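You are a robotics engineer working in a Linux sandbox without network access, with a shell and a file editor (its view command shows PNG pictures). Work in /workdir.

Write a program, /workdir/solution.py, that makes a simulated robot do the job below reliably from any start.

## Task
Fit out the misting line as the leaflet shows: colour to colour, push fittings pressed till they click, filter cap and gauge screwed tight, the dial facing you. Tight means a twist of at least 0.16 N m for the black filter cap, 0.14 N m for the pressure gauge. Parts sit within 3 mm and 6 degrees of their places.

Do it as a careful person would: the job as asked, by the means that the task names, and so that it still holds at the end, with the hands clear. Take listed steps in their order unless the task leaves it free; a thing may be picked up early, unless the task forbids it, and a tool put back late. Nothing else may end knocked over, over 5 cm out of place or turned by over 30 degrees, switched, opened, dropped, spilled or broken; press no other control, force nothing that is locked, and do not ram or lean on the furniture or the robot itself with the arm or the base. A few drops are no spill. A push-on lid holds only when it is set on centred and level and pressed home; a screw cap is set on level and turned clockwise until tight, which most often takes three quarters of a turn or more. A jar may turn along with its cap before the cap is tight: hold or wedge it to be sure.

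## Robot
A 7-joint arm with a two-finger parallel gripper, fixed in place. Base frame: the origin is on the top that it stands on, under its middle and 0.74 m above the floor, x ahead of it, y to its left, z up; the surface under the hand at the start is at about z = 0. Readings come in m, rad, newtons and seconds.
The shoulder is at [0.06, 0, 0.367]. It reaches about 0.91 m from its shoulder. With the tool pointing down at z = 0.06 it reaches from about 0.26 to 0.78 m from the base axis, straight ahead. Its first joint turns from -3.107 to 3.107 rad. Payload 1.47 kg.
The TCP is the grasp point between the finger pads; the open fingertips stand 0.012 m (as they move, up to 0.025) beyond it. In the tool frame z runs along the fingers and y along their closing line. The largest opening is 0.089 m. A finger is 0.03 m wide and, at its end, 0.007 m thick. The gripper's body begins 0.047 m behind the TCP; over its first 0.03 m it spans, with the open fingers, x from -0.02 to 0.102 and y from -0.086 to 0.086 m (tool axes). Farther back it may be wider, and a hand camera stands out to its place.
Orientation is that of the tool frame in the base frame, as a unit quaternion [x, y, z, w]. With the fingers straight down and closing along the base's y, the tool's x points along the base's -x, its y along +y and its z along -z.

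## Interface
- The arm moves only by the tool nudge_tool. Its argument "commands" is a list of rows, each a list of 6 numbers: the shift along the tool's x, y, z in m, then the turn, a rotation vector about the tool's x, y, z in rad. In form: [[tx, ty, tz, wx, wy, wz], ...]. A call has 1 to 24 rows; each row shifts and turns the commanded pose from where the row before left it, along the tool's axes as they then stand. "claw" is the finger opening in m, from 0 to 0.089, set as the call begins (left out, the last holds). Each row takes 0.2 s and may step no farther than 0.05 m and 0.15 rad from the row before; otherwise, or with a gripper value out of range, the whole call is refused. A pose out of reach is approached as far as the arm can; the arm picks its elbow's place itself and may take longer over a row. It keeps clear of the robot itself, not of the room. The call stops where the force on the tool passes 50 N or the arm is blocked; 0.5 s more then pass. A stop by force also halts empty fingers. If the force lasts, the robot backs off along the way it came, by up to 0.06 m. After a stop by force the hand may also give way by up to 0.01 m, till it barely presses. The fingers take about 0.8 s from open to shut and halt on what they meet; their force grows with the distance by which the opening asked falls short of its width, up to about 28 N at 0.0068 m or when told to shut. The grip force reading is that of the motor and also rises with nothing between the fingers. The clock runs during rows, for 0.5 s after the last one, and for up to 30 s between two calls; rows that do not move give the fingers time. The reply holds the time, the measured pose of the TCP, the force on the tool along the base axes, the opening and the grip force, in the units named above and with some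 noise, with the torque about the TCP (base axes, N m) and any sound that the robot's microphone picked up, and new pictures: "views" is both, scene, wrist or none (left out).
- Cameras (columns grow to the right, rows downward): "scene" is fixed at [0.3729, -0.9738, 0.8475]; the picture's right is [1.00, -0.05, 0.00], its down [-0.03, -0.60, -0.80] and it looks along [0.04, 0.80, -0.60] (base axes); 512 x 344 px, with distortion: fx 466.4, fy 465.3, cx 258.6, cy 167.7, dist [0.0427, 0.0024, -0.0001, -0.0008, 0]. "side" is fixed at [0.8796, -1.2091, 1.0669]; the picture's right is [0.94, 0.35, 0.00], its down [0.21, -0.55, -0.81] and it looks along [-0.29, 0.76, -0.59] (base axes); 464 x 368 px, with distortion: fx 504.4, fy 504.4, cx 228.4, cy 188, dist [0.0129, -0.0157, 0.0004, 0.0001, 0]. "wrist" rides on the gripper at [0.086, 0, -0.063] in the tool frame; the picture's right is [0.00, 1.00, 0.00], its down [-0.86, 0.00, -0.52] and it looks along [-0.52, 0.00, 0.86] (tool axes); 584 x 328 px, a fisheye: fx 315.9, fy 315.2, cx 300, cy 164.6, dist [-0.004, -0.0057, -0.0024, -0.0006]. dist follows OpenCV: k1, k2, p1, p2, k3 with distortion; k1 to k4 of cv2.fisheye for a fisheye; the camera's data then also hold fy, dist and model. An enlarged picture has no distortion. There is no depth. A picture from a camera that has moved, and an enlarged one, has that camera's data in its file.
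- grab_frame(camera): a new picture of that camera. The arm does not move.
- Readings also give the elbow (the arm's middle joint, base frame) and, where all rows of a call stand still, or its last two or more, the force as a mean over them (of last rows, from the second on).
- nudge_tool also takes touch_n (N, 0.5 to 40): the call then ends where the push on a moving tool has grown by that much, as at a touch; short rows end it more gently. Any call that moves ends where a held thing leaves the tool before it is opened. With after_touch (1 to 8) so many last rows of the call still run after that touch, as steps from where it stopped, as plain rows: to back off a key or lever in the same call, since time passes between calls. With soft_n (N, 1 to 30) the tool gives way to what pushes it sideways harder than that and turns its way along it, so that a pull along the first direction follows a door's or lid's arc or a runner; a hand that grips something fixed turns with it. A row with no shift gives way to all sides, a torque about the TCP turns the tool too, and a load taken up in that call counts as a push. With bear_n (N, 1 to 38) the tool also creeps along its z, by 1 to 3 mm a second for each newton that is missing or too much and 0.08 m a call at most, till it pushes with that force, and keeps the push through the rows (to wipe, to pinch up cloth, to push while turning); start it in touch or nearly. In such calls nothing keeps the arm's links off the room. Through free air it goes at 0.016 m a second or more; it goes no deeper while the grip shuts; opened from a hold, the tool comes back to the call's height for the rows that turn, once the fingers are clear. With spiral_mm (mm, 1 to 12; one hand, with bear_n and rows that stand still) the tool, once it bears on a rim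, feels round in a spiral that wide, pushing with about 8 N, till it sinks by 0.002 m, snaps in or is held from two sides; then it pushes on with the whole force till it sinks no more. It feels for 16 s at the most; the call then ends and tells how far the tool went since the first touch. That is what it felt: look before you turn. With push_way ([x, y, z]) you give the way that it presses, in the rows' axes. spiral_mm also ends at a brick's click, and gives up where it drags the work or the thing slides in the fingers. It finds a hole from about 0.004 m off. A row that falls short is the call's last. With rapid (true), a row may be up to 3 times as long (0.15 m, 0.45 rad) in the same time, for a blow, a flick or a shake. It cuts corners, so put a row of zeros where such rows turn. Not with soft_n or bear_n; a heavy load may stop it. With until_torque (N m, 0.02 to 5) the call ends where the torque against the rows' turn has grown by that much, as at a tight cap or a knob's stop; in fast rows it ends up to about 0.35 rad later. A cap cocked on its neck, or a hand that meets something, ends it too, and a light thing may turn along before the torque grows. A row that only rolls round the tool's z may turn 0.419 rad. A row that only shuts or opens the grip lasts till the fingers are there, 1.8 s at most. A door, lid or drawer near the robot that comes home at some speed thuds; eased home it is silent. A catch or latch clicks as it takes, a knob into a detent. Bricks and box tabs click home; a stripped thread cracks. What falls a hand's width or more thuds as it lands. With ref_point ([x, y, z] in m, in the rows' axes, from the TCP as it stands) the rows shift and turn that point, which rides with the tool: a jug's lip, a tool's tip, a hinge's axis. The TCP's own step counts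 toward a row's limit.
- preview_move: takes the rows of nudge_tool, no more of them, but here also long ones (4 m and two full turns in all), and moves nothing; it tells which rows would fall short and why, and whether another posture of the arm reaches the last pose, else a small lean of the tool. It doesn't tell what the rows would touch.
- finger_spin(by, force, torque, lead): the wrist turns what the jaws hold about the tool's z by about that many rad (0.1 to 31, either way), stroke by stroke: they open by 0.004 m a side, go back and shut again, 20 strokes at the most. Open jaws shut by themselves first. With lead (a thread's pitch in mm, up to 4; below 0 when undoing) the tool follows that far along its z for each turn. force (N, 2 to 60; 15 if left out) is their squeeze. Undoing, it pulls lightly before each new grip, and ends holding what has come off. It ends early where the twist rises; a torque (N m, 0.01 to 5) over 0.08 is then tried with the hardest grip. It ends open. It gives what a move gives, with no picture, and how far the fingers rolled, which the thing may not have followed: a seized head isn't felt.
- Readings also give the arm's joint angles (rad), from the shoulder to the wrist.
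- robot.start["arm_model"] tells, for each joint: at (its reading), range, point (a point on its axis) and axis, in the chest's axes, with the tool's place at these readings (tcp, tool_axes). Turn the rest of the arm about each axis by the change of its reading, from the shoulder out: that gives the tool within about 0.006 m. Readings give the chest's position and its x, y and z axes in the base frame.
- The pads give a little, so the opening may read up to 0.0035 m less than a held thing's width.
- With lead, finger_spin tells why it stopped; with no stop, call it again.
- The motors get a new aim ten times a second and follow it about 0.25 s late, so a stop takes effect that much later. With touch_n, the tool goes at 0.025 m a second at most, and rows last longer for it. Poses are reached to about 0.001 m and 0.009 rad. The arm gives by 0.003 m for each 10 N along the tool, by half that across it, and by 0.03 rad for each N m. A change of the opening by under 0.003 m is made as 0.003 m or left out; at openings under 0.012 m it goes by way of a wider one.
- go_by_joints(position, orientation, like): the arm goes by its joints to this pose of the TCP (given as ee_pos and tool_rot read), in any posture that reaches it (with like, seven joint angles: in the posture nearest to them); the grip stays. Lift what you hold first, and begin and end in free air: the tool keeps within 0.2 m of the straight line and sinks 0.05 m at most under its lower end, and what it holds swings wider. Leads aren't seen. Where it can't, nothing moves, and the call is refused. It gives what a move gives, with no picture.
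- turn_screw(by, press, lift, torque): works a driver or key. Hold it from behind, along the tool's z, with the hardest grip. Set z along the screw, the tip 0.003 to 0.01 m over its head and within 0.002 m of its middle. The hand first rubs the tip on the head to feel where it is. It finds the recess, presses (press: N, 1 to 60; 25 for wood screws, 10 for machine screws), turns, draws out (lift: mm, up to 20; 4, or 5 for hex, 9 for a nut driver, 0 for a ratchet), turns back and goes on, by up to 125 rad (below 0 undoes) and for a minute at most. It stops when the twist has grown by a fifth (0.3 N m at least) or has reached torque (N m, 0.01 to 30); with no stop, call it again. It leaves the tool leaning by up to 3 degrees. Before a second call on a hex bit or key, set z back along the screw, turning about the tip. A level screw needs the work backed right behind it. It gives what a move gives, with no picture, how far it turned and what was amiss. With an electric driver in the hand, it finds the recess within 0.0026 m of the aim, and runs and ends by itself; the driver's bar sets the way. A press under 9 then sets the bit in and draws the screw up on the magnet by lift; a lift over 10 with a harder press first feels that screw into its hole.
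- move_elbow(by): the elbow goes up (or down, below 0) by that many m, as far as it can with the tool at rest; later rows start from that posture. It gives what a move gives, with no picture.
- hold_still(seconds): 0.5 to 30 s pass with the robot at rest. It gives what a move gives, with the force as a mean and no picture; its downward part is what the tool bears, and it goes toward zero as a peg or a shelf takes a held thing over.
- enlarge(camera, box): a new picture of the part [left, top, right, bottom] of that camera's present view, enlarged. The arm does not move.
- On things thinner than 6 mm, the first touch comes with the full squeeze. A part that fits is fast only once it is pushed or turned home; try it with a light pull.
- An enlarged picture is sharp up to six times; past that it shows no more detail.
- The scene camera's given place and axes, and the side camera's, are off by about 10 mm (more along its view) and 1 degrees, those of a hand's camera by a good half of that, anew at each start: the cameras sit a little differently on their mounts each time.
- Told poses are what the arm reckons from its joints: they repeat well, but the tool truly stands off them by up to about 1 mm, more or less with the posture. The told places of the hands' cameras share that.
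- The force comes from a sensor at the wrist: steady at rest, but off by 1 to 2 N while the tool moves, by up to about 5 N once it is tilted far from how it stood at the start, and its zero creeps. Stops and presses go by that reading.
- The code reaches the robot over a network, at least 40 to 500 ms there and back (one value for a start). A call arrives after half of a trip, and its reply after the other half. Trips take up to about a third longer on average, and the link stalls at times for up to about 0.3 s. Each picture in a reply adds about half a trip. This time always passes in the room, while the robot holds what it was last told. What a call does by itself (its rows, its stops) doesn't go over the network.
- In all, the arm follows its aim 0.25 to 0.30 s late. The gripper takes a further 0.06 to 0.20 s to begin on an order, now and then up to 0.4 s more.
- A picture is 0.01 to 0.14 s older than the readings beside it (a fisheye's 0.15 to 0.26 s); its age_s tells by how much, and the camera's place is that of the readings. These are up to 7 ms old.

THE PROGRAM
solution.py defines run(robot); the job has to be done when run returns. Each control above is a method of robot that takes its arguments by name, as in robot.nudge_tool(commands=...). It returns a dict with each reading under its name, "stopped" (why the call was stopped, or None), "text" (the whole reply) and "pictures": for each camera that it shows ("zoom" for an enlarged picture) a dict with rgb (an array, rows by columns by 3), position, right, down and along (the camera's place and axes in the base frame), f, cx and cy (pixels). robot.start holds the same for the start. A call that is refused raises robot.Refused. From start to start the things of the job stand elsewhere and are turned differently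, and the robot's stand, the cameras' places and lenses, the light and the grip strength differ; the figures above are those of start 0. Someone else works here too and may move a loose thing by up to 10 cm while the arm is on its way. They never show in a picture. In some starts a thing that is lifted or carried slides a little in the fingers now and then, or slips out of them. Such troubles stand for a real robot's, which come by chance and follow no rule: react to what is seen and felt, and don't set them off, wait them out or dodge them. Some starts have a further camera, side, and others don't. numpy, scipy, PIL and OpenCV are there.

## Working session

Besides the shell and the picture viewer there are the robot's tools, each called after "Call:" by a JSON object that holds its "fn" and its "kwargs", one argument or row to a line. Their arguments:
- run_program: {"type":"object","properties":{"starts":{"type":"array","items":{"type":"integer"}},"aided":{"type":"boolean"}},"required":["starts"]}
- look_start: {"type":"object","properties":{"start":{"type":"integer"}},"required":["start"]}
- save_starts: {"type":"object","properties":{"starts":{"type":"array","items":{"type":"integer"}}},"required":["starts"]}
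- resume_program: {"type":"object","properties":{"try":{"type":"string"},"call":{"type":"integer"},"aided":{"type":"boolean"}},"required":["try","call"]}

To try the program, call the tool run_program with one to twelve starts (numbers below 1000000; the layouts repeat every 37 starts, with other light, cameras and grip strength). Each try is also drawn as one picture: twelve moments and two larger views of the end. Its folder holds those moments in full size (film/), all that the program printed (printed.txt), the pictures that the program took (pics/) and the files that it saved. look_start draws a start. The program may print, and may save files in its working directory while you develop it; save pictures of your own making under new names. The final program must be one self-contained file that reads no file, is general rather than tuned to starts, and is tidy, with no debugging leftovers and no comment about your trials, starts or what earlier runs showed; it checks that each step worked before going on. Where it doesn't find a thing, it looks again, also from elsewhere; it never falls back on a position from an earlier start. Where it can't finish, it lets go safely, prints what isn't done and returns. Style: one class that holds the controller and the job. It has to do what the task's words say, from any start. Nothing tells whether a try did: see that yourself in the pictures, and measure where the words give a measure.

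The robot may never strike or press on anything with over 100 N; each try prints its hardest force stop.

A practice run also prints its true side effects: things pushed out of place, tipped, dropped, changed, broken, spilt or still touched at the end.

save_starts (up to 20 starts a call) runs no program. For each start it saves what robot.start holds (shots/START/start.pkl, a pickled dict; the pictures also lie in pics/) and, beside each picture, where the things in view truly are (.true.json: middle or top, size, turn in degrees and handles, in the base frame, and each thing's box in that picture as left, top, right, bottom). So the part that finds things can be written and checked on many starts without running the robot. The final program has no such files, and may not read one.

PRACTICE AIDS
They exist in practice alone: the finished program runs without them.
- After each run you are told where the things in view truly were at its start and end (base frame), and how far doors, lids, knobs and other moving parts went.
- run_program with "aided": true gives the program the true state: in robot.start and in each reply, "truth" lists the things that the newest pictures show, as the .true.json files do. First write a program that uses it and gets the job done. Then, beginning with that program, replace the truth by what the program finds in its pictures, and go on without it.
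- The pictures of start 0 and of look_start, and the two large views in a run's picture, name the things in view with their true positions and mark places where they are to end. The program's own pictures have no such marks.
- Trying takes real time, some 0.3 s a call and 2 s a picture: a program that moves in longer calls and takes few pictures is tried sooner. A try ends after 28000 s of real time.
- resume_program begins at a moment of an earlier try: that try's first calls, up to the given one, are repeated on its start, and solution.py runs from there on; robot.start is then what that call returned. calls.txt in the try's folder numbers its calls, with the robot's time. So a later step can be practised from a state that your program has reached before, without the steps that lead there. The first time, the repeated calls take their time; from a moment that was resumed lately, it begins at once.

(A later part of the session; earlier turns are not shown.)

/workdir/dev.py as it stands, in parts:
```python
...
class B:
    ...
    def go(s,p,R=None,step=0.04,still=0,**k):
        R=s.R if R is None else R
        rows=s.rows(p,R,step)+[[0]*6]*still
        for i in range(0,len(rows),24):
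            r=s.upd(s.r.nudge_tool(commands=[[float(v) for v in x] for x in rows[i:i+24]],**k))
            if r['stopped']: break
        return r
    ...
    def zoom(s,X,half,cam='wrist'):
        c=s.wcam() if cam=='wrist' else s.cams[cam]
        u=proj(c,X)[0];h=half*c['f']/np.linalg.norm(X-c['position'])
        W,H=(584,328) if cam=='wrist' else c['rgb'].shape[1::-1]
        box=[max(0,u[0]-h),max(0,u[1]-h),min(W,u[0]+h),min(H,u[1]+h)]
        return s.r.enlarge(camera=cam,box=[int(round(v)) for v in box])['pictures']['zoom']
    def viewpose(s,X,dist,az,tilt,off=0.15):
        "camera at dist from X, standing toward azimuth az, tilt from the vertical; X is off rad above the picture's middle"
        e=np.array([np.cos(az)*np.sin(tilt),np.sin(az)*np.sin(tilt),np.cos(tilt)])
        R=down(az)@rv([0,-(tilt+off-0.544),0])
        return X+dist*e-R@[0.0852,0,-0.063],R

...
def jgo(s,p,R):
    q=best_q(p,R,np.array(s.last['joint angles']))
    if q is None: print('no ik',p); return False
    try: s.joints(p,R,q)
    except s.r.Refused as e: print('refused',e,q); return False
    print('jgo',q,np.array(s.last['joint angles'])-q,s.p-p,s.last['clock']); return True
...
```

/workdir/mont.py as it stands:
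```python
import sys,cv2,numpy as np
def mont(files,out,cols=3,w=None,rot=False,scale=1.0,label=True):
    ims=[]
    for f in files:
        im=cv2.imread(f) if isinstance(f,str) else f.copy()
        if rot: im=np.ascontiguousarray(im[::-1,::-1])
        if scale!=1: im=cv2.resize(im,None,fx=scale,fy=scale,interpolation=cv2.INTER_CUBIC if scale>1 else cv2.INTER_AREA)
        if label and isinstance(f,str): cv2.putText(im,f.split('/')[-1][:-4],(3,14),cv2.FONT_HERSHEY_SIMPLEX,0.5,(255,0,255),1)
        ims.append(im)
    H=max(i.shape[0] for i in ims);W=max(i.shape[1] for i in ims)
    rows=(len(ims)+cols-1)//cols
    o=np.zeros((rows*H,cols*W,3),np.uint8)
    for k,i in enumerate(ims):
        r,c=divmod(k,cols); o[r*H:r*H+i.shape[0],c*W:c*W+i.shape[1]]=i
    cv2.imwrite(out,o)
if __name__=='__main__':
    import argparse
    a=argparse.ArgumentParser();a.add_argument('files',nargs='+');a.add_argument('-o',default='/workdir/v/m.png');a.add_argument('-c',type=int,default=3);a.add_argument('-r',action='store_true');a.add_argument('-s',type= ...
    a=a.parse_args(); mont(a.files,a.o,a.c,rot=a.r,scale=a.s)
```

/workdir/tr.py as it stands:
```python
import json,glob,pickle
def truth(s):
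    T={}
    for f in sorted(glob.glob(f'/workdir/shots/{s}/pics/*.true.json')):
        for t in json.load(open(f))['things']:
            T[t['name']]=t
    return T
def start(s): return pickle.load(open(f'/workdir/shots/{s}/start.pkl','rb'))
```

```bash
cd /workdir; grep -v jgo runs/009_start0/printed.txt | head -16|cut -c1-220; ls runs/009_start0/pics/*.png | xargs -n1 basename | tr '\n' ' '; grep -A1 -E "touch|push" runs/009_start0/printed.txt | cut -c1-260
```

```text
 t 5.3 p [0.2607, 0.3683, 0.182] F [0.5, -0.2, -0.1] T [0.03, 0.05, -0.02] op 0.0889 g 0.0 stop None {'mean force': [0.42, 0.13, -0.73]}
[0.393, 0.842, -0.156, 0.334]
 t 10.7 p [0.3585, 0.2529, 0.2447] F [-0.1, -0.2, 0.2] T [0.03, 0.0, 0.0] op 0.0889 g 0.1 stop None {'mean force': [0.27, 0.03, -0.27]}
[0.501, 0.866, -0.003, 0.001]
 t 17.5 p [0.5537, -0.0307, 0.2302] F [-0.4, 0.4, -0.1] T [-0.04, -0.03, -0.03] op 0.0889 g 0.1 stop None {'mean force': [-0.25, 0.26, -0.53]}
[0.813, -0.469, -0.299, -0.173]
no ik [ 0.6061 -0.262   0.3   ]
 t 24.1 p [0.6043, -0.0858, 0.1419] F [-0.1, -0.3, 0.5] T [0.01, 0.02, 0.02] op 0.0889 g 0.1 stop None {'mean force': [0.3, -0.4, 0.13]}
[-0.246, 0.922, 0.077, 0.29]
 t 30.6 p [0.4201, -0.3794, 0.0404] F [0.0, -0.2, -0.1] T [0.03, 0.0, 0.01] op 0.0889 g 0.0 stop None {'mean force': [0.25, -0.21, -0.26]}
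touch 0.089 0 t 34.6 p [0.42, -0.3792, 0.0121] F [0.1, -0.1, 0.2] T [0.02, 0.02, 0.0] op 0.0889 g 0.1 stop stopped in row 17: the force on the tool changed by as much as was asked; the commanded pose now lies on the row'
rest t 35.9 p [0.4199, -0.3792, 0.0121] F [0.1, -0.1, 0.1] T [0.02, 0.02, 0.0] op 0.0889 g 0.2 stop None {'mean force': [0.13, -0.16, 0.15]}
 t 37.5 p [0.4206, -0.3803, 0.0998] F [0.0, 0.1, 0.1] T [-0.02, 0.01, -0.01] op 0.0889 g 0.1 stop None {'mean force': [-0.05, 0.25, 0.24]}
 t 41.1 p [0.4203, -0.3797, 0.0405] F [0.1, -0.2, 0.2] T [0.03, 0.02, 0.0] op 0.0559 g 0.1 stop None {'mean force': [0.47, 0.02, -0.16]}
touch 0.056 0 t 44.1 p [0.4203, -0.3803, 0.0217] F [0.1, 0.0, 0.3] T [-0.01, 0.02, 0.0] op 0.0559 g 0.2 stop stopped in row 12: the force on the tool changed by as much as was asked; the commanded pose now lies on the ro
rest t 45.4 p [0.4203, -0.3803, 0.0217] F [0.1, 0.0, 0.3] T [0.01, 0.02, 0.0] op 0.0559 g 0.1 stop None {'mean force': [0.1, -0.08, 0.34]}
000_scene.png 000_side.png 000_wrist.png 003_wrist.png 005_zoom.png 006_zoom.png 007_zoom.png 008_zoom.png 009_zoom.png 010_zoom.png 011_zoom.png 014_wrist.png 016_zoom.png 017_zoom.png 018_zoom.png 019_zoom.png 020_zoom.png 021_zoom.png 022_zoom.png 026_wrist.png 027_zoom.png 028_zoom.png 029_zoom.png 030_zoom.png 035_wrist.png 036_zoom.png 037_zoom.png 038_zoom.png touch 0.089 0 t 34.6 p [0.42, -0.3792, 0.0121] F [0.1, -0.1, 0.2] T [0.02, 0.02, 0.0] op 0.0889 g 0.1 stop stopped in row 17: the force on the tool changed by as much as was asked; the commanded pose now lies on the row's line, as far along as the tool got {'s
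rest t 35.9 p [0.4199, -0.3792, 0.0121] F [0.1, -0.1, 0.1] T [0.02, 0.02, 0.0] op 0.0889 g 0.2 stop None {'mean force': [0.13, -0.16, 0.15]}
--
touch 0.056 0 t 44.1 p [0.4203, -0.3803, 0.0217] F [0.1, 0.0, 0.3] T [-0.01, 0.02, 0.0] op 0.0559 g 0.2 stop stopped in row 12: the force on the tool changed by as much as was asked; the commanded pose now lies on the row's line, as far along as the tool got {
rest t 45.4 p [0.4203, -0.3803, 0.0217] F [0.1, 0.0, 0.3] T [0.01, 0.02, 0.0] op 0.0559 g 0.1 stop None {'mean force': [0.1, -0.08, 0.34]}
--
touch 0.026 0 t 53.2 p [0.4197, -0.3803, 0.025] F [0.0, 0.0, 0.6] T [0.04, 0.02, 0.01] op 0.026 g 0.1 stop stopped in row 9: the force on the tool changed by as much as was asked; the commanded pose now lies on the row's line, as far along as the tool got {'st
rest t 54.4 p [0.4197, -0.3803, 0.025] F [0.0, -0.2, 0.4] T [0.04, 0.01, 0.01] op 0.026 g 0.1 stop None {'mean force': [-0.06, -0.11, 0.42]}
--
touch 0 0 t 62.2 p [0.4212, -0.3801, 0.0243] F [-0.1, 0.1, 0.3] T [0.0, 0.0, 0.01] op 0.0 g 22.8 stop stopped in row 11: the force on the tool changed by as much as was asked; the commanded pose now lies on the row's line, as far along as the tool got {'stoppe
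rest t 63.5 p [0.4212, -0.38, 0.0243] F [0.0, 0.1, 0.2] T [0.0, -0.01, 0.01] op 0.0 g 22.8 stop None {'mean force': [-0.03, 0.07, 0.2]}
push t 64.9 p [0.4213, -0.3801, 0.0242] F [-1.5, 1.7, 4.6] T [0.06, 0.02, 0.02] op 0.0 g 22.5 stop None {'mean force': [-1.54, 1.66, 4.55]}
push t 66.4 p [0.4213, -0.3801, 0.0242] F [-3.3, 3.4, 9.1] T [0.09, 0.05, 0.03] op 0.0 g 23.1 stop None {'mean force': [-3.18, 3.4, 9.09]}
push t 67.8 p [0.4213, -0.3801, 0.0242] F [-4.8, 5.0, 13.6] T [0.13, 0.1, 0.02] op 0.0 g 22.8 stop None {'mean force': [-4.79, 5.09, 13.62]}
push t 69.3 p [0.4213, -0.3801, 0.0242] F [-6.4, 6.8, 18.2] T [0.14, 0.12, 0.02] op 0.0 g 23.1 stop None {'mean force': [-6.36, 6.79, 18.06]}
 t 70.7 p [0.42, -0.3799, 0.0918] F [0.1, -0.1, -0.2] T [0.01, 0.02, 0.0] op 0.0 g 22.4 stop None {'mean force': [-0.09, 0.16, 0.36]}
--
touch 0.026 0.785 t 78.8 p [0.4198, -0.3802, 0.0282] F [0.2, 0.3, 0.0] T [-0.05, 0.01, -0.03] op 0.026 g 0.0 stop stopped in row 9: the force on the tool changed by as much as was asked; the commanded pose now lies on the row's line, as far along as the tool g
rest t 80.0 p [0.4198, -0.3803, 0.0282] F [0.3, 0.2, -0.3] T [-0.06, 0.02, -0.02] op 0.026 g 0.1 stop None {'mean force': [0.32, 0.21, -0.25]}
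--
touch 0.026 -0.3 t 89.3 p [0.4202, -0.3802, 0.0281] F [-0.2, 0.1, 0.8] T [-0.01, -0.02, -0.01] op 0.026 g 0.2 stop stopped in row 8: the force on the tool changed by as much as was asked; the commanded pose now lies on the row's line, as far along as the tool 
rest t 90.5 p [0.4202, -0.3802, 0.0281] F [-0.3, 0.1, 0.6] T [-0.01, -0.02, -0.01] op 0.026 g 0.1 stop None {'mean force': [-0.25, 0.08, 0.62]}
```

```bash
cd /workdir/runs/009_start0/pics; python3 /workdir/mont.py 005_zoom.png 006_zoom.png 007_zoom.png 008_zoom.png 010_zoom.png 027_zoom.png 016_zoom.png 018_zoom.png 036_zoom.png -o /workdir/v/a.png -r
```

```text
(no output)
```

View /workdir/v/a.png

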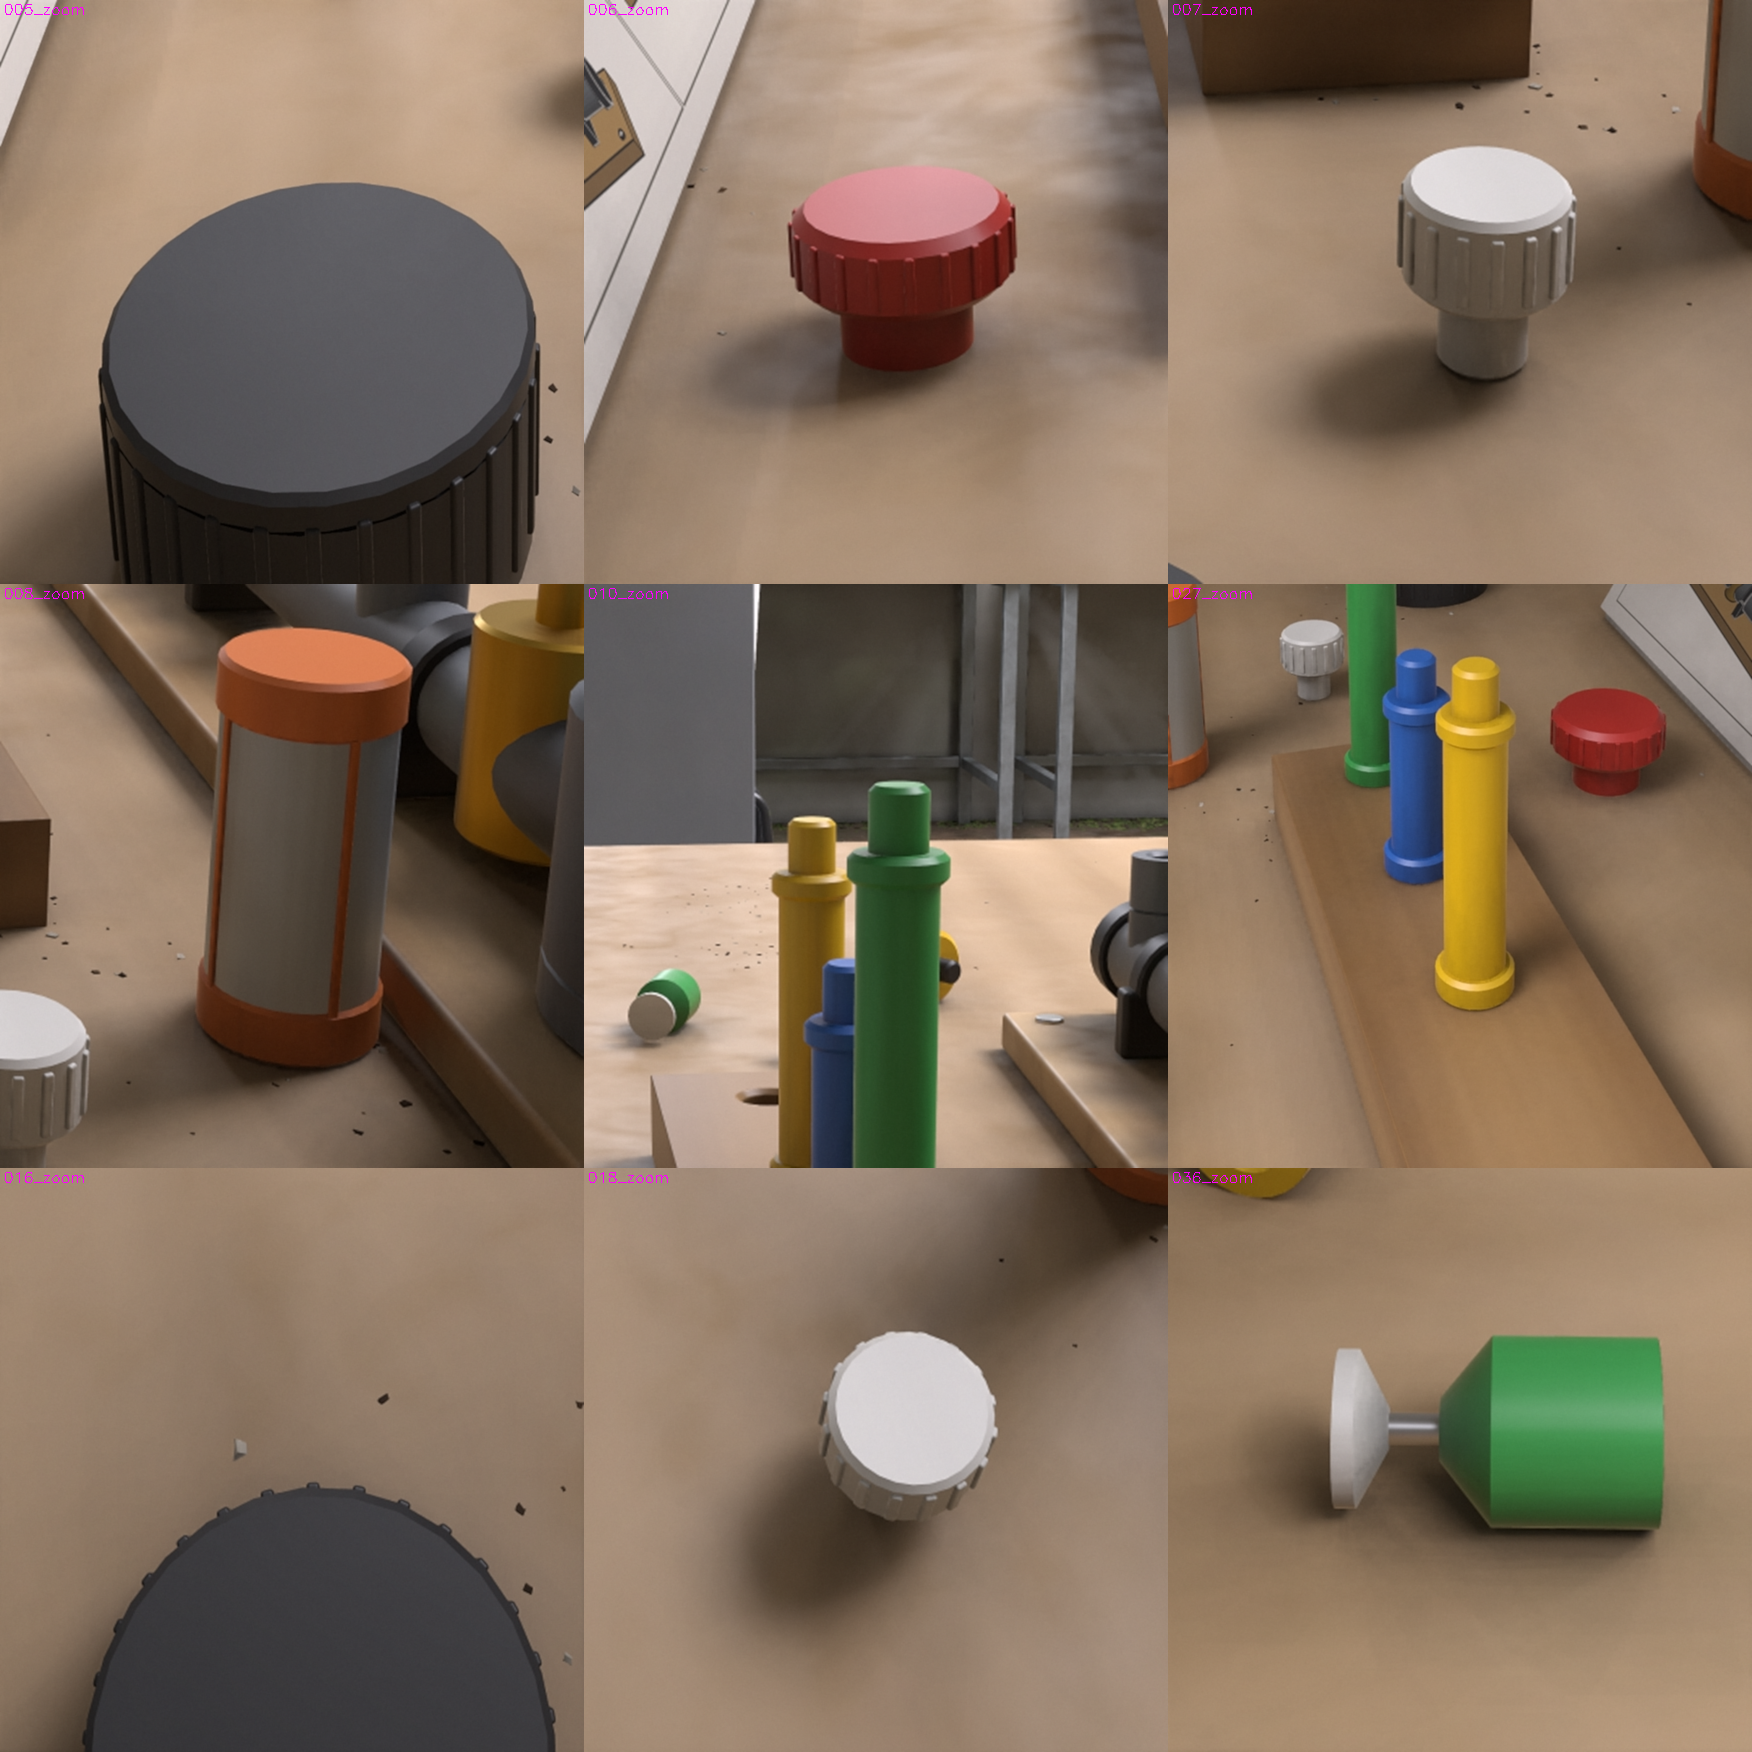

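```bash
cd /workdir; cat > solution.py <<'E'
import sys; sys.path.insert(0,'/workdir')
from dev import *
import tr
def run(robot):
    b=B(robot)
    s=min(range(39),key=lambda s:np.linalg.norm(np.array(tr.start(s)['ee_pos'])-b.p))
    T=tr.truth(s); todo={n:np.array(t['centre']) for n,t in T.items() if not any(k in n for k in('leaf','hold','pot'))}
    c=T['blue riser']['centre']; a0=np.arctan2(c[1],c[0]-.06)-0.15
    log=[]
    for da in [0.75,0,-0.75]:
        a=a0+da
        X=np.array([.06+.42*np.cos(a),.42*np.sin(a),0])
        p,R=b.viewpose(X,0.55,a,0.0,0.0)
        b.jgo(p,R); r=b.go(p,R,still=2,views='wrist'); log.append(('wide',r['pictures']['wrist']))
        log.append(('tile',robot.enlarge(camera='wrist',box=[136,0,464,328])['pictures']['zoom']))
        for n,x in list(todo.items()):
            az=np.arctan2(x[1],x[0]-.06)
            if abs(az-a)<0.375 or da*(az-a)>0:
                try: log.append((n,b.zoom(x,0.06 if 'riser' in n else 0.05))); del todo[n]
                except robot.Refused as e: print(n,e)
    import cv2
    for n,p in log: p['rgb']=cv2.imencode('.png',p['rgb'])[1]
    pickle.dump((s,log),open('high.pkl','wb'))
    print('done',s)
E
```

```text
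(no output)
```

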